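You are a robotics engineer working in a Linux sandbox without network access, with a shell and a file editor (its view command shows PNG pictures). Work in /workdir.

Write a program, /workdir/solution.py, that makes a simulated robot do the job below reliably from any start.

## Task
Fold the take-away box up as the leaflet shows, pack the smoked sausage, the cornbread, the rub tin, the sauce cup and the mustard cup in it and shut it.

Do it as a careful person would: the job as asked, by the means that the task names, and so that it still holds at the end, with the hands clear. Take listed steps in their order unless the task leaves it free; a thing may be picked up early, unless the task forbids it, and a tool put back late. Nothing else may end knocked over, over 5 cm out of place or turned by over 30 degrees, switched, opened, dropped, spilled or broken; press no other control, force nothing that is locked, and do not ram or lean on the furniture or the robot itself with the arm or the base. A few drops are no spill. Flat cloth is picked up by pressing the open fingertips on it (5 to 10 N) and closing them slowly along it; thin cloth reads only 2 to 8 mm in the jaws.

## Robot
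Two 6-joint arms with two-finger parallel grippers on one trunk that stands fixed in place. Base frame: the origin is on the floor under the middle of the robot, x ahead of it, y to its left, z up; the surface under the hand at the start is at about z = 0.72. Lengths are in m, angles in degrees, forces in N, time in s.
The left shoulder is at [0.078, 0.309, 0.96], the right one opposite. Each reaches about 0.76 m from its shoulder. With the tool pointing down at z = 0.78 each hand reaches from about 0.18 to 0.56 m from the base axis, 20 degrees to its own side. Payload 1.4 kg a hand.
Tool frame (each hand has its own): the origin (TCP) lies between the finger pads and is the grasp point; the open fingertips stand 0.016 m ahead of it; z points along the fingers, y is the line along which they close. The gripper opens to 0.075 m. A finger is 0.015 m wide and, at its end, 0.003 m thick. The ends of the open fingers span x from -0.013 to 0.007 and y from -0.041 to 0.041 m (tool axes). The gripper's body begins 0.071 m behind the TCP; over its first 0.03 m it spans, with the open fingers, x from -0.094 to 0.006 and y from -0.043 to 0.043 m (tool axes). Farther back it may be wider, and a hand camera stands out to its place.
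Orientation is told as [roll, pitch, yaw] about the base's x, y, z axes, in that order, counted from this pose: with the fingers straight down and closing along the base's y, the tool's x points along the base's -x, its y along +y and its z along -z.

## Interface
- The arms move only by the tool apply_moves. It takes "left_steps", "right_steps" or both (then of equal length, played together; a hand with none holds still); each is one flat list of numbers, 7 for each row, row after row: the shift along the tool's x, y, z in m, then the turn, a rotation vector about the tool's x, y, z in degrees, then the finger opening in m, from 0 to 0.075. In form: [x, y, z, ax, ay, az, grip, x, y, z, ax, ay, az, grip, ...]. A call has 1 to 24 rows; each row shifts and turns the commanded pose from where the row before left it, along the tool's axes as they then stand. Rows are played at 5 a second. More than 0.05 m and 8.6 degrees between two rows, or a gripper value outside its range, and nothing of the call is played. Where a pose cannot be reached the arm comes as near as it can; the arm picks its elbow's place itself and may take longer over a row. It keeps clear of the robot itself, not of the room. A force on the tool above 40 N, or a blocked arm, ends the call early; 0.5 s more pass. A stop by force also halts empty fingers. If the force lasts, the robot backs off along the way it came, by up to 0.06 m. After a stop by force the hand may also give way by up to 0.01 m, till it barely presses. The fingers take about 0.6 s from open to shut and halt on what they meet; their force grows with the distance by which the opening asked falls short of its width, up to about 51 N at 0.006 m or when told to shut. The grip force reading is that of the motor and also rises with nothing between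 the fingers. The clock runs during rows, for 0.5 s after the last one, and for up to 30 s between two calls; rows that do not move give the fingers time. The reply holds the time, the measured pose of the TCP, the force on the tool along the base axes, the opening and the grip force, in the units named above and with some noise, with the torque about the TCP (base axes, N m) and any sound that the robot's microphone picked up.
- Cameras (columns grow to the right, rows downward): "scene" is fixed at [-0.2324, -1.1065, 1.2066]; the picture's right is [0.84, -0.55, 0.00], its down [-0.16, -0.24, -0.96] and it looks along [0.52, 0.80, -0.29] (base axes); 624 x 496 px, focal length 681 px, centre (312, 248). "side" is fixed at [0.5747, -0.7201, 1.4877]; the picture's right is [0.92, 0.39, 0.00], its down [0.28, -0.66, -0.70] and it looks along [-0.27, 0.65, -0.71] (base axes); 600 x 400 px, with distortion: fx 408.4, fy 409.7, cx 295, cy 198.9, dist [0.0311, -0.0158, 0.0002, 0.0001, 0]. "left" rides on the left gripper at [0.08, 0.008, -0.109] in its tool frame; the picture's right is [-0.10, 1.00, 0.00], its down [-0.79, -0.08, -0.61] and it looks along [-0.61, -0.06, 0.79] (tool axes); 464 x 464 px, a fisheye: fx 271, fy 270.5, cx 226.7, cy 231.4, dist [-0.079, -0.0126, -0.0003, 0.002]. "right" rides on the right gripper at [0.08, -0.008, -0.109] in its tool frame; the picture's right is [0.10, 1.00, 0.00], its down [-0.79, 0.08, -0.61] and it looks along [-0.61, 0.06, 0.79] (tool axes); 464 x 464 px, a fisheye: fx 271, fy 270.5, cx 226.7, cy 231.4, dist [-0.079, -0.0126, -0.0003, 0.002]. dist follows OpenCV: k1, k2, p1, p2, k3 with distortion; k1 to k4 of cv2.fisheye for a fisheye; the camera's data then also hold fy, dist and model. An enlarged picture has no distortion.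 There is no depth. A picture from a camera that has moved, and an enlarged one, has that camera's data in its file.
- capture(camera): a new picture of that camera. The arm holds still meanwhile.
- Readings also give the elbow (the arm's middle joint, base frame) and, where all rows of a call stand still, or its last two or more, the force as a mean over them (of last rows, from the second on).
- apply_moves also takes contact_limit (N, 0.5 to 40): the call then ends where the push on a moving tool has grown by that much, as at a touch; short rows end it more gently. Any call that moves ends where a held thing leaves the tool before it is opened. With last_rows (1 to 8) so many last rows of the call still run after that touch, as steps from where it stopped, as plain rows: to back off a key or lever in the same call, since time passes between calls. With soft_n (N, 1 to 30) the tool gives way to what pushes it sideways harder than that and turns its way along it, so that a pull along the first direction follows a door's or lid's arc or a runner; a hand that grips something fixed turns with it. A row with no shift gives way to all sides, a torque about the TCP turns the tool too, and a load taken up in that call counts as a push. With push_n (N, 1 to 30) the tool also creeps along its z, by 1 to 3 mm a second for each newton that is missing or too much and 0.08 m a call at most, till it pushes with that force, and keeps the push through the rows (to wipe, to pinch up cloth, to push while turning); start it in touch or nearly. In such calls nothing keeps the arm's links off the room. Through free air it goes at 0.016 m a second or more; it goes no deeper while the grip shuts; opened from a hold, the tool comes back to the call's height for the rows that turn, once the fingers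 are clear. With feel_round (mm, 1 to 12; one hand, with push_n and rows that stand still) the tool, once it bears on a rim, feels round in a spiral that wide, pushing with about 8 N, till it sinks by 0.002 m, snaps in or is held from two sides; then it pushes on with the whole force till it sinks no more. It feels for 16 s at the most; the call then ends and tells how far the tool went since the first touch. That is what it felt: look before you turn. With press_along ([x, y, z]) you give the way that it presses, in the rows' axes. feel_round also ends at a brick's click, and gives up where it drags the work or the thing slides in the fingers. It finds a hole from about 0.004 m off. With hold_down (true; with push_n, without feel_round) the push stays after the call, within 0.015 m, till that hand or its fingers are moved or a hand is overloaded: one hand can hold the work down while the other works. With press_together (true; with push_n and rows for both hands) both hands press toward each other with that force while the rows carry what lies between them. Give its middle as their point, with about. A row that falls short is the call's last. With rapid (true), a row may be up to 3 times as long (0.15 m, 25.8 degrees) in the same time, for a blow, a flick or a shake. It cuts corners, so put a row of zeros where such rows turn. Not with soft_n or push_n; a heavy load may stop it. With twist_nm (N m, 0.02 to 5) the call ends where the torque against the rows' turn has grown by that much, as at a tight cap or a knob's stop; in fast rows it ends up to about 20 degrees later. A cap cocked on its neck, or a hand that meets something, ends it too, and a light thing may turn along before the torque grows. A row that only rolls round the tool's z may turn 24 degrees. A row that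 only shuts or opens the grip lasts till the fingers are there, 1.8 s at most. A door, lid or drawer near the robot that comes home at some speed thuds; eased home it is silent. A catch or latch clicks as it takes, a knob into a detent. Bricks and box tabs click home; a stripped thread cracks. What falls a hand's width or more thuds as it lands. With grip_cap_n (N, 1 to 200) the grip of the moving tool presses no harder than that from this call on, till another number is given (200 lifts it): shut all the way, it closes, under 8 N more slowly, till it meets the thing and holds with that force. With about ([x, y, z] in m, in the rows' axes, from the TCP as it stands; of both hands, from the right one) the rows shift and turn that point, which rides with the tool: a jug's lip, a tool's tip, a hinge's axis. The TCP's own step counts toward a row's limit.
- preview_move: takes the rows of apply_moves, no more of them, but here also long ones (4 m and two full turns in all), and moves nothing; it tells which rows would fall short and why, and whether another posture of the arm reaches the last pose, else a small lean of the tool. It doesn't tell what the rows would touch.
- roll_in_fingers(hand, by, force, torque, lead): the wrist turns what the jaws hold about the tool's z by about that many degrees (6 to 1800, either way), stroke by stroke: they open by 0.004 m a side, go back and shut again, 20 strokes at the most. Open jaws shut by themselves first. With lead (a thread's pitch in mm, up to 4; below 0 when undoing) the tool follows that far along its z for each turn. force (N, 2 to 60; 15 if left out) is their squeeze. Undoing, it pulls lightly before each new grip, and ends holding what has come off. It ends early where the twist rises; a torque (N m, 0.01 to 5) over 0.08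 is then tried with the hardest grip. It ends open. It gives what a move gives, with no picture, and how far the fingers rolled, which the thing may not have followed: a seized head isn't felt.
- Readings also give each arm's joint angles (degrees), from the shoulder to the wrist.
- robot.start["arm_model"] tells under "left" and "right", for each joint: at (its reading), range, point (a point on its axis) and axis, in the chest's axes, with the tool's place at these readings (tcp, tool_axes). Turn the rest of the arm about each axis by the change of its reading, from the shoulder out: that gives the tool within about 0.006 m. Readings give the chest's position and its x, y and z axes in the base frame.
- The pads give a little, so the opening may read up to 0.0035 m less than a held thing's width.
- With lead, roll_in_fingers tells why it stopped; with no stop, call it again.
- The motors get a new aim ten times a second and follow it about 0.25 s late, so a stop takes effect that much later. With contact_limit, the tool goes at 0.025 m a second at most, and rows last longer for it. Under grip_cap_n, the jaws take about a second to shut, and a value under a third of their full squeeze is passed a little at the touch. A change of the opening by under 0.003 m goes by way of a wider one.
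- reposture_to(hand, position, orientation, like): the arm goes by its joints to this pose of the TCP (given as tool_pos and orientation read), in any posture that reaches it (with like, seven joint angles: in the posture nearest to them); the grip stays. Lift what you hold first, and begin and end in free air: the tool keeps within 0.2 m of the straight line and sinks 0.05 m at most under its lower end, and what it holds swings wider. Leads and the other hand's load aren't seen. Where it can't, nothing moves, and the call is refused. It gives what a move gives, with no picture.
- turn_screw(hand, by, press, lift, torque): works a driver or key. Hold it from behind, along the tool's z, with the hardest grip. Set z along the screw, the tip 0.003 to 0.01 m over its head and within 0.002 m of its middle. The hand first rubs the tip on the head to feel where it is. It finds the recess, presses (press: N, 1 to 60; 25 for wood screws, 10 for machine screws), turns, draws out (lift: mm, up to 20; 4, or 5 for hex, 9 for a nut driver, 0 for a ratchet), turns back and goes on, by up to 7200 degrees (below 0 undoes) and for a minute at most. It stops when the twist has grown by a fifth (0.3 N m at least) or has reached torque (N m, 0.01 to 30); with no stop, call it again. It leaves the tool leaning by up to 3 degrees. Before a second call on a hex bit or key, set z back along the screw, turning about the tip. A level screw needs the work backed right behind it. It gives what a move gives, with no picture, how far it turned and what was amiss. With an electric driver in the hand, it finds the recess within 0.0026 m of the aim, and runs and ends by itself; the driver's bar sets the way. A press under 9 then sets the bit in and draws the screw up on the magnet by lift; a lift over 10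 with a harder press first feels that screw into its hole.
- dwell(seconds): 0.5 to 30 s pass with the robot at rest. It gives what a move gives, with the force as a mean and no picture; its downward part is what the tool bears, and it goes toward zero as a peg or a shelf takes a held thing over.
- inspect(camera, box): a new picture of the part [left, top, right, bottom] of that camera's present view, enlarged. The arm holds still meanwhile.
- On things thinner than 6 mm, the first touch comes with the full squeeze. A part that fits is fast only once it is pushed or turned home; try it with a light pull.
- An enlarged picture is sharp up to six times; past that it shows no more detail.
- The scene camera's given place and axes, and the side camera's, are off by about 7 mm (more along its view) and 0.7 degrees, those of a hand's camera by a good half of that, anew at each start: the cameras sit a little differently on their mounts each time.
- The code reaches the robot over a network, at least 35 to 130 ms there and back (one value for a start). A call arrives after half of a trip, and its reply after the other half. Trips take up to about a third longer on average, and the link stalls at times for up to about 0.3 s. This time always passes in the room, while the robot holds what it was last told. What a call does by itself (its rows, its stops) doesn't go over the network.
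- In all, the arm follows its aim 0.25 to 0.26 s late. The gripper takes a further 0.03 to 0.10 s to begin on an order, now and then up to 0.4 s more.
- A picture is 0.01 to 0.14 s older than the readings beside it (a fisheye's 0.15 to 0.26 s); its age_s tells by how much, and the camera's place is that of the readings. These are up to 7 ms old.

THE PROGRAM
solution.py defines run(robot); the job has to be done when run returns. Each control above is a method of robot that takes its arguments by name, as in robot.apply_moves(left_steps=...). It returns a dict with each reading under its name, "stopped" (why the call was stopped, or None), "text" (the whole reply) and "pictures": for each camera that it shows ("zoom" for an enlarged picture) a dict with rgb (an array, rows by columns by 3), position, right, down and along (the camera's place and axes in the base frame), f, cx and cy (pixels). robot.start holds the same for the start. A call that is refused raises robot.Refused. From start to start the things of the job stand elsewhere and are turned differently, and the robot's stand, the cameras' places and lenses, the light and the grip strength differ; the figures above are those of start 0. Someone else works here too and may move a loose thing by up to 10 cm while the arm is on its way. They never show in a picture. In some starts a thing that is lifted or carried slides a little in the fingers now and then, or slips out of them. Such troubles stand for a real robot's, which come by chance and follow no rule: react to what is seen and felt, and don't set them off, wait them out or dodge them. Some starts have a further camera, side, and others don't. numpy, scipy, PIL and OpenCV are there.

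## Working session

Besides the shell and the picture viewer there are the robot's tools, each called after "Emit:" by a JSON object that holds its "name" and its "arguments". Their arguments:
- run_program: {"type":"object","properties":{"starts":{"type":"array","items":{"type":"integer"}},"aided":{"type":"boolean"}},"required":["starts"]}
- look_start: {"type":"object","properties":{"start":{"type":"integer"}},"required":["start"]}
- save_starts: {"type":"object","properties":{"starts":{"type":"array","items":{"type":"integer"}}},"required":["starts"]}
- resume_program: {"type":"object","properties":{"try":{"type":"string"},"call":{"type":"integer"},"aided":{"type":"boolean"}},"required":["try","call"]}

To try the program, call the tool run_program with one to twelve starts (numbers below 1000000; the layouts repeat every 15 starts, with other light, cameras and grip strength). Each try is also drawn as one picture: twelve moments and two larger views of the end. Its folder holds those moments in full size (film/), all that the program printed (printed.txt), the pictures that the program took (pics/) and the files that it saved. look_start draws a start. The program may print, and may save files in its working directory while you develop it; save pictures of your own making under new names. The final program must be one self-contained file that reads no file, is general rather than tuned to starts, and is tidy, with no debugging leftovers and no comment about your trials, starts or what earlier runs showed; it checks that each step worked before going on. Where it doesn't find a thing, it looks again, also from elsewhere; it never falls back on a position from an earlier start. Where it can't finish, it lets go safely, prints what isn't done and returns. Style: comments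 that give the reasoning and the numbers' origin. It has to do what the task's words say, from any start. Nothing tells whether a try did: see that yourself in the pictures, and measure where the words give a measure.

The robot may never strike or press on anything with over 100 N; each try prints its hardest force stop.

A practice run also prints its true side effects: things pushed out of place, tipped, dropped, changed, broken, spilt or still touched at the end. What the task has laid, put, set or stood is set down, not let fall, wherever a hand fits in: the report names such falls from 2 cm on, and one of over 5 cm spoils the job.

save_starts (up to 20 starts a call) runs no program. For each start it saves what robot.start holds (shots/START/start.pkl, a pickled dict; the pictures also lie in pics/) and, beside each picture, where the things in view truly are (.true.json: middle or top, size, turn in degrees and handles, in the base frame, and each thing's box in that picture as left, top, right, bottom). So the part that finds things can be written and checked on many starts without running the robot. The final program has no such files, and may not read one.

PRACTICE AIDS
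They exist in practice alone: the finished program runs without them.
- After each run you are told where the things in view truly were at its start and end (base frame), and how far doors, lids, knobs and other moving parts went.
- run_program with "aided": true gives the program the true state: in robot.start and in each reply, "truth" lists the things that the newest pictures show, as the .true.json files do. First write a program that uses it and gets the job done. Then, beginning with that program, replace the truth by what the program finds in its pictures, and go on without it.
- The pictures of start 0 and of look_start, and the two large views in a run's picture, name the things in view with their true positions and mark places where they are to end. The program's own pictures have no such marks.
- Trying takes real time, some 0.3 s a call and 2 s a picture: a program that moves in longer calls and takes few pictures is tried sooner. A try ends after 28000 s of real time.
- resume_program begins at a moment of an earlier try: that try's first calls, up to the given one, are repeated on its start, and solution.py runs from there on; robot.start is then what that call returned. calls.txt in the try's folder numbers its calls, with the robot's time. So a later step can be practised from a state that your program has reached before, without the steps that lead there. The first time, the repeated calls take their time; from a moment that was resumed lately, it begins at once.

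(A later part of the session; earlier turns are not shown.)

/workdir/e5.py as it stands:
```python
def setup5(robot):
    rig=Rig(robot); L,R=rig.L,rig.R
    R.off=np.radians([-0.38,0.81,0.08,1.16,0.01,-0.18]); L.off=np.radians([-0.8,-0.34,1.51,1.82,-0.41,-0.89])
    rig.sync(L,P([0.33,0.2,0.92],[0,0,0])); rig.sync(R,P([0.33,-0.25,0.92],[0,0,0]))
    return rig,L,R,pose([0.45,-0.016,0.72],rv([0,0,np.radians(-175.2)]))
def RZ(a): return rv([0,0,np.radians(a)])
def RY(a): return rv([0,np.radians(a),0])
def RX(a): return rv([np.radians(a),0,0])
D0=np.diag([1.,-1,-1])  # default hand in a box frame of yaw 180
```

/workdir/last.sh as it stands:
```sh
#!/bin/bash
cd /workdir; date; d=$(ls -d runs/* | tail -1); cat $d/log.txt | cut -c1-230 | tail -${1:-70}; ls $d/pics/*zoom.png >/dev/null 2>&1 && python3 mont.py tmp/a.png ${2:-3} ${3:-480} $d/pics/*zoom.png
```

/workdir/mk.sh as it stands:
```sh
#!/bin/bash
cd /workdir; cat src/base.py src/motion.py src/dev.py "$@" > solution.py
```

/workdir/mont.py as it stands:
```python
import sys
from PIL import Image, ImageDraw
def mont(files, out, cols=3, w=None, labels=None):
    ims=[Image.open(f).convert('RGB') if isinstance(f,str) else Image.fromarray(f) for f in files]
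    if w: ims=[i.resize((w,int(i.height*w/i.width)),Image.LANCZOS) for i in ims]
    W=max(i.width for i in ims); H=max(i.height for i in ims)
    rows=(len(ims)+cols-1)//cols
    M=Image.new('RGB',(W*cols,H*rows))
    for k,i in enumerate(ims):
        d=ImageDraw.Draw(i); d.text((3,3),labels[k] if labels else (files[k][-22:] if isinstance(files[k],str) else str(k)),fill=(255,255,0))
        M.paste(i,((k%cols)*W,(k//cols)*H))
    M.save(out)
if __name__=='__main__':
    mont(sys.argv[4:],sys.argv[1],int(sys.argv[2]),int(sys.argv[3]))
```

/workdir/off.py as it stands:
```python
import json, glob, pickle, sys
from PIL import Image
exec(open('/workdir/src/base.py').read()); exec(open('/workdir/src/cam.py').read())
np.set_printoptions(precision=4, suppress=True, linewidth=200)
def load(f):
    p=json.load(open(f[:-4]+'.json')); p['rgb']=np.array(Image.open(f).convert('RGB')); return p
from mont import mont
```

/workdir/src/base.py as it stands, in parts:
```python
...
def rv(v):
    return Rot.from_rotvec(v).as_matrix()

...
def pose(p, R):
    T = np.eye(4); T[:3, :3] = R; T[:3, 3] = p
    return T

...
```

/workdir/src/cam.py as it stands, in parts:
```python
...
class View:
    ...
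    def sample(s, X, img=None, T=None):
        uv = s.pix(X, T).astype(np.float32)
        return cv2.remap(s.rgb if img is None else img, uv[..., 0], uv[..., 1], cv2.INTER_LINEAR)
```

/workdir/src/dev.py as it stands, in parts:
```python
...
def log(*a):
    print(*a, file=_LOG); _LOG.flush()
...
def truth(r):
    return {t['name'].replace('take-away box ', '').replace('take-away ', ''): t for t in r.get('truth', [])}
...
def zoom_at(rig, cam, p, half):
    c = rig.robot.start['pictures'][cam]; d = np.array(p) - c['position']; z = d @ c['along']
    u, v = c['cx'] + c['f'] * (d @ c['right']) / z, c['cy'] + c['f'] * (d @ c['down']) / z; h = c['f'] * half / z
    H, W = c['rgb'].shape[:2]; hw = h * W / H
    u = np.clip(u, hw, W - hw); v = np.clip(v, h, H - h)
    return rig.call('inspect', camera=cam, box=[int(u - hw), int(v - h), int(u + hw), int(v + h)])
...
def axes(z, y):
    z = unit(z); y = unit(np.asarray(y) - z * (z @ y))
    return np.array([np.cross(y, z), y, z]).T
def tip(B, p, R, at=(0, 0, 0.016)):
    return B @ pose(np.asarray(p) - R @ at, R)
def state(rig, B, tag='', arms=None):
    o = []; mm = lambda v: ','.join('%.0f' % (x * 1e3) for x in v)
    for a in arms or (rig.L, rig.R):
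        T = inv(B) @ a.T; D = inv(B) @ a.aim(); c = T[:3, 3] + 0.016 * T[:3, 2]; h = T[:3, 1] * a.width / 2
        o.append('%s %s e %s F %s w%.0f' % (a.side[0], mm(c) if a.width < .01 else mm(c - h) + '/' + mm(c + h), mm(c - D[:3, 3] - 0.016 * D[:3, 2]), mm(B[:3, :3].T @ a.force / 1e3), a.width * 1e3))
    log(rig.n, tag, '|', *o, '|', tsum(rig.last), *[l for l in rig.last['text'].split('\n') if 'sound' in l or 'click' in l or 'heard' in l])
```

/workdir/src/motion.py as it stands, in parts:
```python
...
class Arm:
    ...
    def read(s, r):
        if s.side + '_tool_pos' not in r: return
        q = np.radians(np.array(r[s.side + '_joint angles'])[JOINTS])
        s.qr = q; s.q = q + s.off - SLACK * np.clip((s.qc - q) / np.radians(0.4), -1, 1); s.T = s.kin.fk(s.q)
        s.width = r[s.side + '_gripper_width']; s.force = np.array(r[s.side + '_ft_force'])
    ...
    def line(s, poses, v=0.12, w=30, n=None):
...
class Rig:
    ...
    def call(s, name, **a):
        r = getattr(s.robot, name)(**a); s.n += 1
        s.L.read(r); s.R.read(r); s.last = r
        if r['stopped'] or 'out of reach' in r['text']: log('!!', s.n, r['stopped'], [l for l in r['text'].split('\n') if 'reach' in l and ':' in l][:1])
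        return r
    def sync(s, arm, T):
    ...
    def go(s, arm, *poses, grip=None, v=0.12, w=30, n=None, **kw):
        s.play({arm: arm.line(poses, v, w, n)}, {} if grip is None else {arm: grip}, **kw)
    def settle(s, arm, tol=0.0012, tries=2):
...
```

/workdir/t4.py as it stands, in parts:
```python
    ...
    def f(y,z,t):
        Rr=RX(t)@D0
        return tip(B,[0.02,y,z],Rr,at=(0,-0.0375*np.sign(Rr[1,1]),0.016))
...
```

```bash
cd /workdir; ./last.sh 70 3 420
```

```text
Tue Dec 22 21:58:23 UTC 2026
4 hold | r -18,-2,1/57,-3,1 e -0,-2,36 F 9,5,19 w75 |  B 0.451 -0.016 0.721 -175 t0
8 t=10 | l 18,-131,29/18,-204,15 e -2,1,1 F 0,0,0 w75 |  B 0.451 -0.015 0.721 -175 t0
9 down | l 22,-130,15/22,-204,2 e 2,1,2 F -0,-1,1 w75 |  B 0.451 -0.015 0.721 -175 t0
10 in -0.19 | l 22,-118,15/22,-192,2 e 2,-2,3 F 2,-2,2 w75 |  B 0.452 -0.015 0.721 -175 t0
11 in -0.175 | l 21,-105,14/21,-180,2 e 1,-4,2 F 3,-2,1 w75 |  B 0.452 -0.015 0.721 -175 t0
12 in -0.16 | l 21,-91,13/21,-165,2 e 1,-5,2 F 1,-2,1 w75 |  B 0.452 -0.015 0.721 -175 t0
15 up 0.004 | l 20,-90,14/21,-165,3 e 1,-4,-2 F 0,-1,-1 w75 |  B 0.452 -0.015 0.721 -175 t0
16 up 0.008 | l 21,-91,15/21,-165,4 e 1,-5,-5 F -1,-1,-1 w75 |  B 0.452 -0.015 0.721 -175 t0
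17 up 0.012 | l 21,-90,19/21,-165,8 e 1,-4,-5 F -0,-1,-1 w75 |  B 0.452 -0.015 0.721 -175 t0
18 up 0.02 | l 20,-90,28/20,-164,17 e -0,-4,-4 F -0,1,-1 w75 |  B 0.452 -0.015 0.721 -175 t0
19 up 0.03 | l 19,-90,39/20,-164,28 e -0,-4,-3 F 0,0,-1 w75 |  B 0.452 -0.015 0.721 -175 t0
25 t=35 | l 19,-142,58/18,-203,14 e -2,2,-0 F -0,0,-2 w75 |  B 0.452 -0.015 0.721 -175 t0
26 down | l 17,-142,45/17,-203,2 e -3,2,2 F 0,0,1 w75 |  B 0.452 -0.015 0.721 -175 t0
27 in -0.19 | l 18,-128,46/17,-189,2 e -2,1,4 F 2,-1,3 w75 |  B 0.452 -0.014 0.721 -175 t0
28 in -0.175 | l 16,-115,45/16,-177,3 e -4,-1,3 F 2,-1,2 w75 |  B 0.452 -0.014 0.721 -175 t0
29 in -0.16 | l 15,-102,44/15,-164,2 e -5,-4,3 F 3,-3,3 w75 |  B 0.453 -0.014 0.721 -175 t0
32 up 0.004 | l 15,-100,45/15,-163,3 e -5,-2,-1 F 0,-1,-0 w75 |  B 0.453 -0.014 0.721 -175 t0
33 up 0.008 | l 19,-101,46/19,-163,4 e -1,-3,-5 F -1,-0,-2 w75 |  B 0.453 -0.014 0.721 -175 t0
34 up 0.012 | l 19,-101,50/20,-163,8 e -1,-3,-4 F 0,-1,-2 w75 |  B 0.453 -0.014 0.721 -175 t0
35 up 0.02 | l 19,-101,59/19,-163,17 e -1,-3,-4 F 0,0,-2 w75 |  B 0.453 -0.014 0.721 -175 t0
36 up 0.03 | l 20,-100,69/20,-162,27 e -0,-2,-4 F 1,-0,-1 w75 |  B 0.453 -0.014 0.721 -175 t0
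42 t=58 | l 20,-164,79/20,-204,15 e 0,1,0 F 3,1,2 w75 |  B 0.453 -0.014 0.721 -175 t0
43 down | l 16,-163,78/14,-201,13 e -5,3,14 F 2,2,6 w75 |  B 0.453 -0.014 0.721 -175 t0
44 in -0.19 | l 20,-147,74/18,-184,9 e -1,5,11 F -1,-0,-0 w75 |  B 0.453 -0.014 0.721 -175 t0
45 in -0.175 | l 19,-135,68/18,-174,4 e -1,1,5 F -1,-1,-0 w75 |  B 0.453 -0.014 0.721 -175 t0
46 in -0.16 | l 21,-118,67/20,-158,3 e 0,2,4 F -1,-2,-1 w75 |  B 0.453 -0.014 0.721 -175 t0
49 up 0.004 | l 21,-118,67/20,-158,3 e 1,2,-1 F -3,0,-1 w75 |  B 0.453 -0.014 0.721 -175 t0
50 up 0.008 | l 23,-118,68/24,-158,4 e 3,2,-4 F -2,0,-2 w75 |  B 0.453 -0.014 0.721 -175 t0
51 up 0.012 | l 23,-119,72/24,-159,8 e 4,1,-4 F -2,-0,-1 w75 |  B 0.453 -0.014 0.721 -175 t0
52 up 0.02 | l 23,-118,81/23,-158,17 e 3,2,-3 F -1,0,-2 w75 |  B 0.453 -0.014 0.721 -175 t0
53 up 0.03 | l 23,-118,91/23,-158,28 e 3,2,-2 F -2,-0,-1 w75 |  B 0.453 -0.014 0.721 -175 t0
```

View /workdir/tmp/a.png

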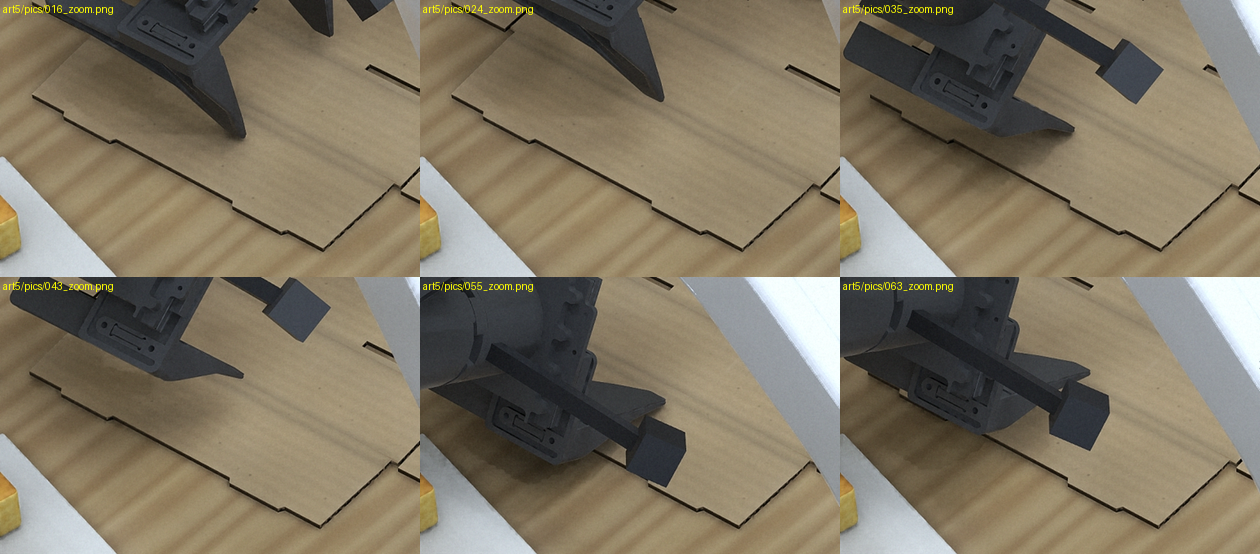

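```bash
cd /workdir; cat > tmp/top.py <<'EOF'
import sys; sys.path.insert(0,'/workdir')
from off import *
ims=[]
xs=np.arange(0.95,0.05,-0.0036); ys=np.arange(0.8,-0.7,-0.0036)
G=np.stack([*np.meshgrid(xs,ys,indexing='ij'),np.full((len(xs),len(ys)),0.72)],-1)
for s in range(15):
    st=pickle.load(open(f'shots/{s}/start.pkl','rb')); acc=0; ws=0
    for c,p in st['pictures'].items():
        v=View(p); f=v.rgb.astype(np.float32); wood=((f[...,0]>f[...,2]*1.45)&(f[...,0]>70)).astype(np.float32)
        w=v.sample(G,wood*30+cv2.GaussianBlur((f.max(-1)>80).astype(np.float32),(0,0),2)+0.01)*(1 if v.model!='fisheye' else 0.05)
        w*=((G-v.T[:3,3])@v.T[:3,2]>0); acc=acc+v.sample(G)*w[...,None]; ws=ws+w
    im=(acc/(ws[...,None]+1e-6)).astype(np.uint8)
    px=lambda x,y:(int((0.8-y)/0.0036),int((0.95-x)/0.0036))
    for x in (0.2,0.3,0.4,0.5,0.6,0.7): cv2.line(im,px(x,0.8),px(x,0.74),(0,255,255),1); cv2.line(im,px(x,-0.64),px(x,-0.7),(0,255,255),1)
    for y in (.3,-.3): cv2.circle(im,px(.06,y),int(.48/.0036),(0,0,255),1)
    b=[t for f in glob.glob(f'shots/{s}/pics/*.true.json') for t in json.load(open(f))['things'] if t['name']=='take-away box'][0]
    B=pose(b['centre'],rv([0,0,np.radians(b['yaw'])]))
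    for poly in ([(-.1,-.089),(.1,-.089),(.1,.089),(-.1,.089)],[(-.098,-.2),(.098,-.2),(.098,-.145),(.154,-.145),(.154,.145),(.142,.29),(.09,.356),(-.09,.356),(-.142,.29),(-.154,.145),(-.154,-.145),(-.098,-.145)]):
        cv2.polylines(im,[np.array([px(*(B@[x,y,0,1])[:2]) for x,y in poly])],True,(255,0,0),1)
    ims.append(im)
mont(ims,'tmp/a.png',4)
EOF
python3 tmp/top.py
```

```text
(no output)
```

View /workdir/tmp/a.png

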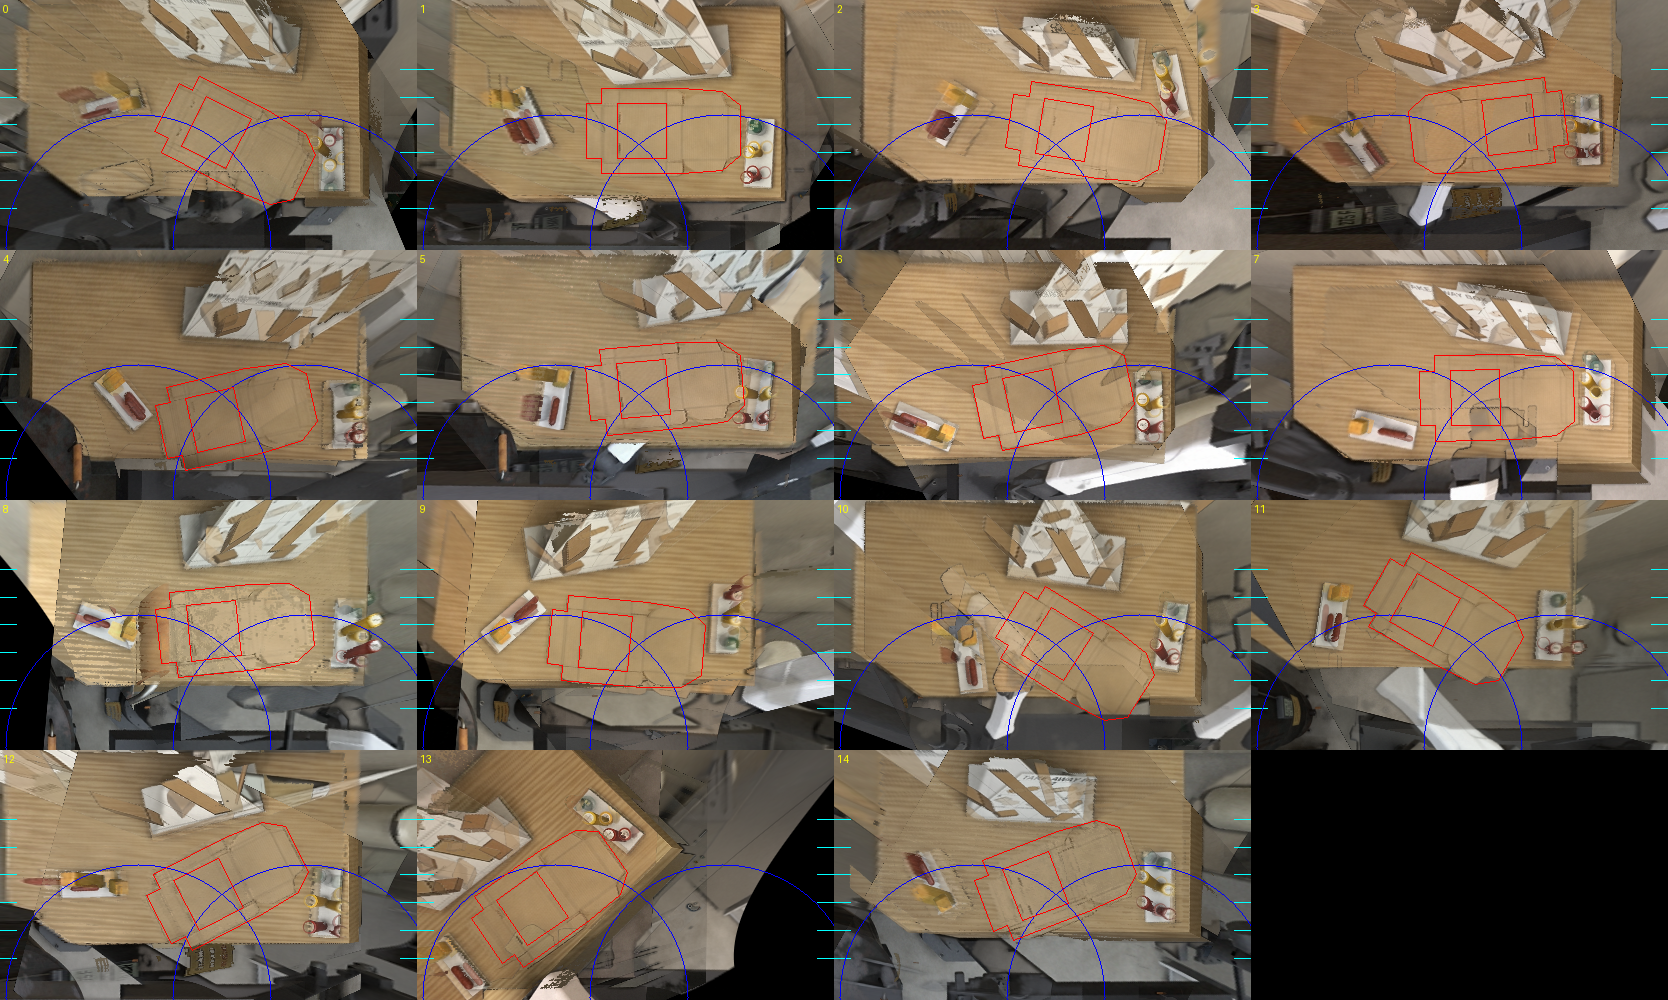

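```bash
cd /workdir
cat > t4.py <<'EOF'
def run(robot):
    rig,L,R,B=setup5(robot)
    snap=lambda y=0: zoom_at(rig,'scene',B[:3,3]+[-0.1,y,0.03],0.09)
    S=lambda t='': state(rig,B,t,[R])
    RL=RX(20)@RZ(0)@D0
    RL=axes([-0.25,0.0,-1],[0,1,0])@RZ(180)
    if RL[0,0]<0: RL=RL@RZ(180)
    rig.go(L,tip(B,[-0.02,-0.02,0.05],RL)); rig.go(L,tip(B,[-0.02,-0.02,-0.04],RL),v=0.05); state(rig,B,'hold',[L])
    def f(x,z,t,y=0.02):
        Rr=RY(t)@RZ(90)@D0
        return tip(B,[x,y,z],Rr,at=(0,0.0375*np.sign(Rr[0,1]),0.016))
    for t in (3,25):
        rig.go(R,f(0.168,0.04,t)); rig.go(R,f(0.162,0.012,t)); rig.settle(R); S('t=%d'%t)
        rig.go(R,f(0.162,-0.001,t),v=0.04); S('down')
        for x in (0.145,0.13,0.115): rig.go(R,f(x,-0.001,t),v=0.03); S('in %g'%x)
        snap()
        for z in (0.003,0.007,0.011,0.015,0.02,0.028): rig.go(R,f(0.115,z,t),v=0.03); S('up %g'%z)
        if truth(rig.last)['right side']['now']>5: snap(); break
    else:
        rig.go(R,f(0.27,0.06,10)); rig.go(L,tip(B,[-0.02,-0.02,-0.015],RL),tip(B,[0.09,-0.02,-0.012],RL),v=0.05); 
        rig.go(L,tip(B,[0.06,-0.02,-0.02],RL),v=0.05);state(rig,B,'drag',[L]); snap()
        b=truth(rig.last)['box']; B=pose([*b['centre'][:2],.72],RZ(b['yaw']))
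        t=25
        rig.go(R,f(0.18,0.03,t),f(0.18,-0.02,t),f(0.158,-0.02,t)); S('under')
        for x,z in ((0.152,-0.012),(0.15,-0.006),(0.148,0.0),(0.145,0.006)): rig.go(R,f(x,z,t),v=0.03); S('up %g'%z)
        snap()
    def arc(a,r=0.04): return f(0.1015+r*np.cos(np.radians(a)),r*np.sin(np.radians(a)),t)
    for a in (30,60):
        rig.go(R,arc(a),v=0.04); S('arc %d'%a); snap(); rig.go(R,arc(a-30),v=0.04); S('back'); rig.call('dwell',seconds=3); S()
EOF
./mk.sh e5.py t4.py
```

```text
(no output)
```

Emit:
{"name": "run_program", "arguments": {"starts": [5], "aided": true}}

```text
start 5: the program ran to its end; ended at 63 s after 52 calls; force stops 0; side effects: sampler is still touched; picture: runs/011_start5/film.png
truly, at the start (base frame, m): take-away box middle [0.45, -0.016, 0.721], turned -175.0 degrees; smoked sausage middle [0.361, 0.318, 0.739], turned 168.0 degrees; take-away box inside top [0.45, -0.018, 0.723], turned -175.0 degrees; cornbread middle [0.479, 0.293, 0.741], turned 78.0 degrees; rub tin middle [0.501, -0.447, 0.739], turned -97.0 degrees; sauce cup middle [0.332, -0.426, 0.742], turned -97.0 degrees; mustard cup middle [0.416, -0.437, 0.742], turned -97.0 degrees; take-away box right lid wing middle [0.352, -0.255, 0.721], turned to 0.0 degrees (shut 90.0, open 0.0); take-away box lid flap middle [0.478, -0.347, 0.721], turned to 0.0 degrees (shut 90.0, open 0.0); take-away box lid middle [0.469, -0.242, 0.721], turned to 0.0 degrees (shut 90.0, open 0.0); sauce board middle [0.416, -0.437, 0.724], turned -97.0 degrees; take-away box right front ear middle [0.313, 0.087, 0.721], turned to -0.0 degrees (shut 90.0, open 0.0); take-away box right back ear middle [0.332, -0.142, 0.721], turned to 0.0 degrees (shut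 90.0, open 0.0); take-away box right side middle [0.322, -0.027, 0.721], turned to 0.0 degrees (shut 90.0, open 0.0); take-away box back wall middle [0.46, -0.132, 0.721], turned to -0.0 degrees (shut 90.0, open 0.0); take-away box left lid wing middle [0.587, -0.235, 0.721], turned to 0.0 degrees (shut 90.0, open 0.0)
truly, at the end (base frame, m): take-away box middle [0.401, -0.02, 0.721], turned -169.0 degrees; smoked sausage middle [0.361, 0.318, 0.739], turned 168.0 degrees; take-away box inside top [0.401, -0.022, 0.723], turned -169.0 degrees; cornbread middle [0.479, 0.293, 0.741], turned 78.0 degrees; rub tin middle [0.501, -0.447, 0.739], turned -97.0 degrees; sauce cup middle [0.332, -0.427, 0.742], turned -97.0 degrees; mustard cup middle [0.416, -0.437, 0.742], turned -97.0 degrees; take-away box front wall middle [0.378, 0.094, 0.722], turned to 0.0 degrees (shut 90.0, open 0.0); take-away box back wall middle [0.424, -0.134, 0.721], turned to 0.0 degrees (shut 90.0, open 0.0); take-away box right side middle [0.275, -0.045, 0.722], turned to 0.1 degrees (shut 90.0, open 0.0); take-away box left side middle [0.527, 0.005, 0.722], turned to 0.1 degrees (shut 90.0, open 0.0); take-away box wall top middle [0.372, 0.123, 0.722], turned to 0.0 degrees (shut 90.0, open 0.0); take-away box inner wall middle [0.367, 0.152, 0.722], turned to 0.0 degrees (shut 90.0, open 0.0); take-away box right front ear middle [0.253, 0.068, 0.722], turned to 0.0 degrees (shut 90.0, open 0.0); take-away box left front ear middle [0.504, 0.118, 0.722], turned to 0.0 degrees (shut 90.0, open 0.0); take-away box right back ear middle [0.298, -0.158, 0.722], turned to 0.0 degrees (shut 90.0, open 0.0)
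truly, parts that move: take-away box right lid wing turns from 90 (shut) to 0 (open) degrees: 0 at the start, 0 to 0 on the way, 0 at the end; take-away box lid flap turns from 90 (shut) to 0 (open) degrees: 0 at the start, 0 to 0 on the way, 0 at the end; take-away box lid turns from 90 (shut) to 0 (open) degrees: 0 at the start, 0 to 0 on the way, 0 at the end; take-away box right front ear turns from 90 (shut) to 0 (open) degrees: -0 at the start, -0 to -0 on the way, 0 at the end; take-away box right back ear turns from 90 (shut) to 0 (open) degrees: 0 at the start, 0 to 0 on the way, 0 at the end; take-away box right side turns from 90 (shut) to 0 (open) degrees: 0 at the start, 0 to 0.1 on the way, 0.1 at the end; take-away box back wall turns from 90 (shut) to 0 (open) degrees: -0 at the start, -0 to -0 on the way, 0 at the end; take-away box left lid wing turns from 90 (shut) to 0 (open) degrees: 0 at the start, 0 to 0 on the way, 0 at the end
```

```bash
cd /workdir; ./last.sh 70 3 420
```

```text
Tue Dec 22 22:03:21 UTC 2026
4 hold | l -18,21,3/-18,-54,3 e 2,4,43 F 7,-8,16 w75 |  B 0.450 -0.016 0.721 -175 t0
!! 5 None ['right hand out of reach, approached as far as the arm can: row 10 (row 10: the arm would meet the other arm; short by 0.007 m and 3.0 degrees)']
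!! 6 None ['right hand out of reach, approached as far as the arm can: row 1 (row 1: the arm would meet the other arm; short by 0.011 m and 1.0 degrees)']
!! 7 None ['right hand out of reach, approached as far as the arm can: row 1 (row 1: the arm would meet the other arm; short by 0.025 m and 8.0 degrees)']
!! 8 None ['right hand out of reach, approached as far as the arm can: row 1 (row 1: the arm would meet the other arm; short by 0.027 m and 8.0 degrees)']
8 t=3 | r 102,125,97/161,78,95 e 7,81,82 F 1,1,0 w75 |  B 0.450 -0.017 0.721 -175 t0
9 down | r 313,182,251/286,112,253 e 175,127,251 F -1,1,1 w75 |  B 0.450 -0.017 0.721 -175 t0
10 in 0.145 | r 328,198,252/297,129,255 e 205,143,253 F -1,-1,1 w75 |  B 0.450 -0.017 0.721 -175 t0
11 in 0.13 | r 332,212,250/302,143,253 e 225,157,251 F -1,-0,0 w75 |  B 0.450 -0.017 0.721 -175 t0
12 in 0.115 | r 338,225,248/308,157,252 e 245,171,249 F -1,-1,0 w75 |  B 0.450 -0.017 0.721 -175 t0
!! 14 None ['right hand out of reach, approached as far as the arm can: row 1 (row 1: joint 4 at its end (1 is at the shoulder); short by 0.004 m and 0.0 degrees)']
14 up 0.003 | r 341,232,260/310,164,262 e 248,178,256 F -1,-1,-2 w75 |  B 0.450 -0.017 0.721 -175 t0
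!! 15 None ['right hand out of reach, approached as far as the arm can: row 1 (row 1: joint 4 at its end (1 is at the shoulder); short by 0.004 m and 0.0 degrees)']
15 up 0.007 | r 343,233,262/313,165,264 e 250,179,254 F 1,-1,-1 w75 |  B 0.450 -0.017 0.721 -175 t0
!! 16 None ['right hand out of reach, approached as far as the arm can: row 1 (row 1: joint 4 at its end (1 is at the shoulder); short by 0.004 m and 0.0 degrees)']
16 up 0.011 | r 342,234,262/312,165,265 e 250,179,251 F 1,-1,-1 w75 |  B 0.450 -0.017 0.721 -175 t0
!! 17 None ['right hand out of reach, approached as far as the arm can: row 1 (row 1: joint 4 at its end (1 is at the shoulder); short by 0.004 m and 0.0 degrees)']
17 up 0.015 | r 342,234,262/312,165,265 e 250,179,247 F 1,-1,-2 w75 |  B 0.450 -0.017 0.721 -175 t0
!! 18 None ['right hand out of reach, approached as far as the arm can: row 1 (row 1: joint 4 at its end (1 is at the shoulder); short by 0.005 m and 0.0 degrees)']
18 up 0.02 | r 341,234,263/311,165,265 e 249,179,242 F 1,-1,-2 w75 |  B 0.450 -0.017 0.721 -175 t0
!! 19 None ['right hand out of reach, approached as far as the arm can: row 1 (row 1: joint 4 at its end (1 is at the shoulder); short by 0.004 m and 0.0 degrees)']
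19 up 0.028 | r 341,234,263/311,165,266 e 248,179,234 F 2,-1,-1 w75 |  B 0.450 -0.017 0.721 -175 t0
!! 20 None ['right hand out of reach, approached as far as the arm can: row 1 (row 1: joint 4 at its end (1 is at the shoulder); short by 0.012 m and 3.0 degrees)']
!! 22 None ['right hand out of reach, approached as far as the arm can: row 7 (row 7: the arm would meet the other arm; short by 0.009 m and 3.0 degrees)']
!! 23 None ['right hand out of reach, approached as far as the arm can: row 1 (row 1: the arm would meet the other arm; short by 0.044 m and 3.0 degrees)']
23 t=25 | r 225,138,167/260,74,148 e 114,86,130 F 0,2,-0 w75 |  B 0.451 -0.017 0.721 -175 t0
!! 24 None ["right hand out of reach, approached as far as the arm can: row 7 (row 7: the arm would meet the robot's body; short by 0.018 m and 7.0 degrees)"]
24 down | r 336,197,175/317,124,175 e 198,141,160 F -0,-1,-0 w75 |  B 0.451 -0.017 0.721 -175 t0
!! 25 None ["right hand out of reach, approached as far as the arm can: row 1 (row 1: the arm would meet the robot's body; short by 0.015 m and 2.0 degrees)"]
25 in 0.145 | r 336,196,175/317,124,175 e 215,140,160 F 0,-3,1 w75 |  B 0.451 -0.017 0.721 -175 t0
!! 26 None ["right hand out of reach, approached as far as the arm can: row 1 (row 1: the arm would meet the robot's body; short by 0.005 m and 0.0 degrees)"]
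26 in 0.13 | r 336,197,174/317,124,174 e 231,140,159 F -2,-1,2 w75 |  B 0.451 -0.017 0.721 -175 t0
!! 27 None ["right hand out of reach, approached as far as the arm can: row 1 (row 1: the arm would meet the robot's body; short by 0.004 m and 0.0 degrees)"]
27 in 0.115 | r 336,197,174/317,124,175 e 246,140,160 F -1,-2,0 w75 |  B 0.451 -0.017 0.721 -175 t0
!! 29 None ["right hand out of reach, approached as far as the arm can: row 1 (row 1: the arm would meet the robot's body; short by 0.025 m and 3.0 degrees)"]
29 up 0.003 | r 336,197,174/317,124,175 e 246,140,156 F -0,-1,0 w75 |  B 0.451 -0.017 0.721 -175 t0
!! 30 None ["right hand out of reach, approached as far as the arm can: row 1 (row 1: the arm would meet the robot's body; short by 0.004 m and 0.0 degrees)"]
30 up 0.007 | r 337,197,174/318,124,175 e 246,141,152 F -1,-1,0 w75 |  B 0.451 -0.017 0.721 -175 t0
!! 31 None ["right hand out of reach, approached as far as the arm can: row 1 (row 1: the arm would meet the robot's body; short by 0.004 m and 0.0 degrees)"]
31 up 0.011 | r 337,197,174/318,124,175 e 246,141,148 F -1,-2,0 w75 |  B 0.451 -0.017 0.721 -175 t0
!! 32 None ["right hand out of reach, approached as far as the arm can: row 1 (row 1: the arm would meet the robot's body; short by 0.004 m and 0.0 degrees)"]
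32 up 0.015 | r 337,197,174/318,125,175 e 246,141,144 F -0,-1,1 w75 |  B 0.451 -0.017 0.721 -175 t0
!! 33 None ["right hand out of reach, approached as far as the arm can: row 1 (row 1: the arm would meet the robot's body; short by 0.005 m and 0.0 degrees)"]
33 up 0.02 | r 337,197,174/318,125,175 e 246,141,139 F -1,-1,-0 w75 |  B 0.451 -0.017 0.721 -175 t0
!! 34 None ["right hand out of reach, approached as far as the arm can: row 1 (row 1: the arm would meet the robot's body; short by 0.004 m and 0.0 degrees)"]
34 up 0.028 | r 337,197,174/318,125,174 e 246,141,130 F 0,-1,1 w75 |  B 0.451 -0.017 0.721 -175 t0
37 drag | l 59,25,5/59,-50,4 e -1,7,24 F 3,-2,10 w75 |  B 0.401 -0.020 0.721 -169 t0
39 under | r 292,55,158/271,-17,157 e 157,-1,161 F -1,-1,0 w75 |  B 0.401 -0.020 0.721 -169 t0
40 up -0.012 | r 281,67,171/259,-5,173 e 152,11,168 F -1,-1,-0 w75 |  B 0.401 -0.020 0.721 -169 t0
41 up -0.006 | r 282,72,176/260,0,177 e 155,16,167 F -0,-2,0 w75 |  B 0.401 -0.020 0.721 -169 t0
42 up 0 | r 285,76,179/263,5,180 e 160,20,164 F -1,-2,-0 w75 |  B 0.401 -0.020 0.721 -169 t0
43 up 0.006 | r 285,81,184/263,10,185 e 163,25,163 F -1,-1,-0 w75 |  B 0.401 -0.020 0.721 -169 t0
45 arc 30 | r 290,94,194/268,22,196 e 177,38,159 F -1,-2,0 w75 |  B 0.401 -0.020 0.721 -169 t0
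47 back | r 287,71,172/265,-0,173 e 169,15,157 F -0,-0,1 w75 |  B 0.401 -0.020 0.721 -169 t0
48  | r 287,71,172/265,-1,172 e 168,15,156 F 0,1,2 w75 |  B 0.401 -0.020 0.721 -169 t0
49 arc 60 | r 298,113,201/276,41,202 e 199,57,151 F -0,-1,1 w75 |  B 0.401 -0.020 0.721 -169 t0
51 back | r 300,94,183/279,22,181 e 188,38,146 F 0,1,-0 w75 |  B 0.401 -0.020 0.721 -169 t0
52  | r 300,93,183/279,21,181 e 187,37,146 F 1,1,-1 w75 |  B 0.401 -0.020 0.721 -169 t0
```

View /workdir/tmp/a.png

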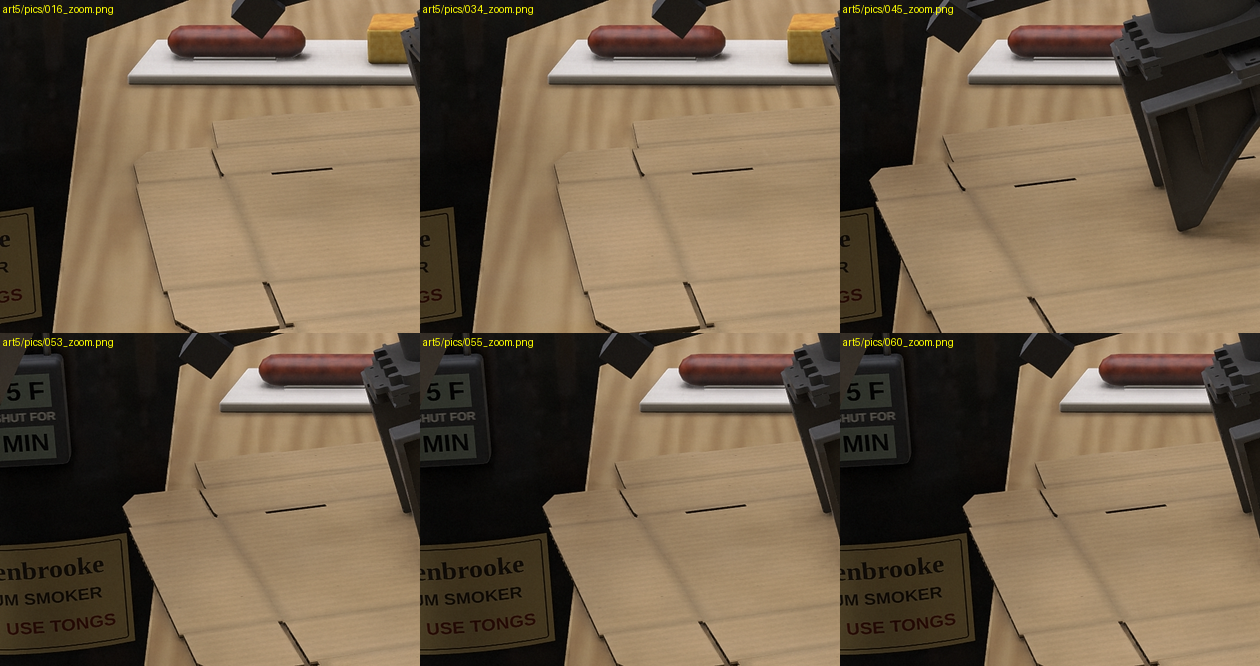

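```bash
cd /workdir
python3 - <<'EOF'
s=open('src/motion.py').read()
s=s.replace("""log('!!', s.n, r['stopped'], [l for l in r['text'].split('\\n') if 'reach' in l and ':' in l][:1])""","""raise RuntimeError(str((s.n, r['stopped'], [l for l in r['text'].split('\\n') if 'reach' in l and ':' in l][:1])))""")
open('src/motion.py','w').write(s)
s=open('t4.py').read()
a=s.index("    RL=RX(20)"); b=s.index("    def f(")
s=s[:a]+"""    RL=RX(25)@RZ(-90)@D0
    rig.go(L,tip(B,[-0.02,-0.04,0.05],RL)); rig.go(L,tip(B,[-0.02,-0.04,-0.035],RL),v=0.05); state(rig,B,'hold',[L])
"""+s[b:]
s=s.replace("y=0.02):","y=0.0):").replace("Rr=RY(t)@RZ(90)@D0","Rr=RX(-12)@RY(t)@RZ(90)@D0" if 0 else "Rr=RY(t)@RZ(90)@D0")
s=s.replace("rig.go(R,f(0.27,0.06,10)); rig.go(L,tip(B,[-0.02,-0.02,-0.015],RL),tip(B,[0.09,-0.02,-0.012],RL),v=0.05); ","rig.go(R,f(0.2,0.08,10,0.2)); rig.go(L,tip(B,[-0.02,-0.04,-0.015],RL),tip(B,[0.10,-0.04,-0.012],RL),v=0.05); ")
s=s.replace("rig.go(L,tip(B,[0.06,-0.02,-0.02],RL),v=0.05);","rig.go(L,tip(B,[0.07,-0.04,-0.025],RL),v=0.05);")
s=s.replace("        t=25\n        rig.go(R,f(0.18,0.03,t),","        t=15\n        rig.go(R,f(0.17,0.03,t),").replace("f(0.18,-0.02,t),f(0.158,-0.02,t)","f(0.17,-0.02,t),f(0.152,-0.02,t)").replace("((0.152,-0.012),(0.15,-0.006),(0.148,0.0),(0.145,0.006))","((0.148,-0.012),(0.145,-0.006),(0.143,0.0),(0.141,0.006))")
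open('t4.py','w').write(s)
EOF
./mk.sh e5.py t4.py
```

```text
(no output)
```

Emit:
{"name": "run_program", "arguments": {"starts": [5], "aided": true}}

```text
start 5: the program crashed; ended at 11 s after 5 calls; force stops 0; side effects: sampler is still touched; picture: runs/012_start5/film.png
truly, at the start (base frame, m): take-away box middle [0.45, -0.016, 0.721], turned -175.0 degrees; smoked sausage middle [0.361, 0.318, 0.739], turned 168.0 degrees; take-away box inside top [0.45, -0.018, 0.723], turned -175.0 degrees; cornbread middle [0.479, 0.293, 0.741], turned 78.0 degrees; rub tin middle [0.501, -0.447, 0.739], turned -97.0 degrees; sauce cup middle [0.332, -0.426, 0.742], turned -97.0 degrees; mustard cup middle [0.416, -0.437, 0.742], turned -97.0 degrees; take-away box right lid wing middle [0.352, -0.255, 0.721], turned to 0.0 degrees (shut 90.0, open 0.0); take-away box lid flap middle [0.478, -0.347, 0.721], turned to 0.0 degrees (shut 90.0, open 0.0); take-away box lid middle [0.469, -0.242, 0.721], turned to 0.0 degrees (shut 90.0, open 0.0); sauce board middle [0.416, -0.437, 0.724], turned -97.0 degrees; take-away box right front ear middle [0.313, 0.087, 0.721], turned to -0.0 degrees (shut 90.0, open 0.0); take-away box right back ear middle [0.332, -0.142, 0.721], turned to 0.0 degrees (shut 90.0, open 0.0); take-away box right side middle [0.322, -0.027, 0.721], turned to 0.0 degrees (shut 90.0, open 0.0); take-away box back wall middle [0.46, -0.132, 0.721], turned to -0.0 degrees (shut 90.0, open 0.0); take-away box left lid wing middle [0.587, -0.235, 0.721], turned to 0.0 degrees (shut 90.0, open 0.0)
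truly, at the end (base frame, m): take-away box middle [0.453, -0.019, 0.721], turned -175.0 degrees; smoked sausage middle [0.361, 0.318, 0.739], turned 168.0 degrees; take-away box inside top [0.453, -0.021, 0.723], turned -175.0 degrees; cornbread middle [0.479, 0.293, 0.741], turned 78.0 degrees; rub tin middle [0.501, -0.447, 0.739], turned -97.0 degrees; sauce cup middle [0.332, -0.426, 0.742], turned -97.0 degrees; mustard cup middle [0.416, -0.437, 0.742], turned -97.0 degrees; take-away box front wall middle [0.443, 0.096, 0.721], turned to 0.0 degrees (shut 90.0, open 0.0); take-away box right side middle [0.325, -0.029, 0.722], turned to 0.0 degrees (shut 90.0, open 0.0); take-away box left side middle [0.581, -0.008, 0.722], turned to 0.1 degrees (shut 90.0, open 0.0); take-away box wall top middle [0.441, 0.126, 0.722], turned to -0.0 degrees (shut 90.0, open 0.0); take-away box right back ear middle [0.335, -0.144, 0.722], turned to 0.0 degrees (shut 90.0, open 0.0); take-away box left front ear middle [0.571, 0.106, 0.722], turned to 0.0 degrees (shut 90.0, open 0.0); take-away box inner wall middle [0.439, 0.155, 0.722], turned to -0.0 degrees (shut 90.0, open 0.0); take-away box back wall middle [0.462, -0.134, 0.721], turned to 0.0 degrees (shut 90.0, open 0.0); take-away box right front ear middle [0.316, 0.085, 0.722], turned to 0.0 degrees (shut 90.0, open 0.0)
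truly, parts that move: take-away box right lid wing turns from 90 (shut) to 0 (open) degrees: 0 at the start, 0 to 0 on the way, 0 at the end; take-away box lid flap turns from 90 (shut) to 0 (open) degrees: 0 at the start, 0 to 0 on the way, 0 at the end; take-away box lid turns from 90 (shut) to 0 (open) degrees: 0 at the start, 0 to 0 on the way, 0 at the end; take-away box right front ear turns from 90 (shut) to 0 (open) degrees: -0 at the start, -0 to -0 on the way, 0 at the end; take-away box right back ear turns from 90 (shut) to 0 (open) degrees: 0 at the start, 0 to 0 on the way, 0 at the end; take-away box right side turns from 90 (shut) to 0 (open) degrees: 0 at the start, 0 to 0 on the way, 0 at the end; take-away box back wall turns from 90 (shut) to 0 (open) degrees: -0 at the start, -0 to -0 on the way, 0 at the end; take-away box left lid wing turns from 90 (shut) to 0 (open) degrees: 0 at the start, 0 to 0 on the way, 0 at the end
Traceback (most recent call last):
  File "solution.py", line 183, in run
    rig.go(R,f(0.168,0.04,t)); rig.go(R,f(0.162,0.012,t)); rig.settle(R); S('t=%d'%t)
    ~~~~~~^^^^^^^^^^^^^^^^^^^
  File "solution.py", line 123, in go
    s.play({arm: arm.line(poses, v, w, n)}, {} if grip is None else {arm: grip}, **kw)
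    ~~~~~~^^^^^^^^^^^^^^^^^^^^^^^^^^^^^^^^^^^^^^^^^^^^^^^^^^^^^^^^^^^^^^^^^^^^^^^^^^^^
  File "solution.py", line 120, in play
    s.send({arm: [arm.lead(q) for q in pad(p)] for arm, p in paths.items()},
    ~~~~~~^^^^^^^^^^^^^^^^^^^^^^^^^^^^^^^^^^^^^^^^^^^^^^^^^^^^^^^^^^^^^^^^^^
  File "solution.py", line 116, in send
    s.call('apply_moves', **{arm.side + '_steps': sum(rw[i:i + 24], []) for arm, rw in rows.items()}, **kw)
    ~~~~~~^^^^^^^^^^^^^^^^^^^^^^^^^^^^^^^^^^^^^^^^^^^^^^^^^^^^^^^^^^^^^^^^^^^^^^^^^^^^^^^^^^^^^^^^^^^^^^^^^
  File "solution.py", line 97, in call
    if r['stopped'] or 'out of reach' in r['text']: raise RuntimeError(str((s.n, r['stopped'], [l for l in r['text'].split('\n') if 'reach' in l and ':' in l][:1])))
                                                    ^^^^^^^^^^^^^^^^^^^^^^^^^^^^^^^^^^^^^^^^^^^^^^^^^^^^^^^^^^^^^^^^^^^^^^^^^^^^^^^^^^^^^^^^^^^^^^^^^^^^^^^^^^^^^^^^^
RuntimeError: (5, None, ['right hand out of reach, approached as far as the arm can: row 13 (row 13: the arm would meet the other arm; short by 0.009 m and 3.0 degrees)'])
```

```bash
cd /workdir; ./last.sh 70 3 420
```

```text
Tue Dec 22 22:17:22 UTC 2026
4 hold | l 15,-35,3/-60,-35,3 e -3,5,38 F 7,-8,17 w75 |  B 0.452 -0.019 0.721 -175 t0
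```

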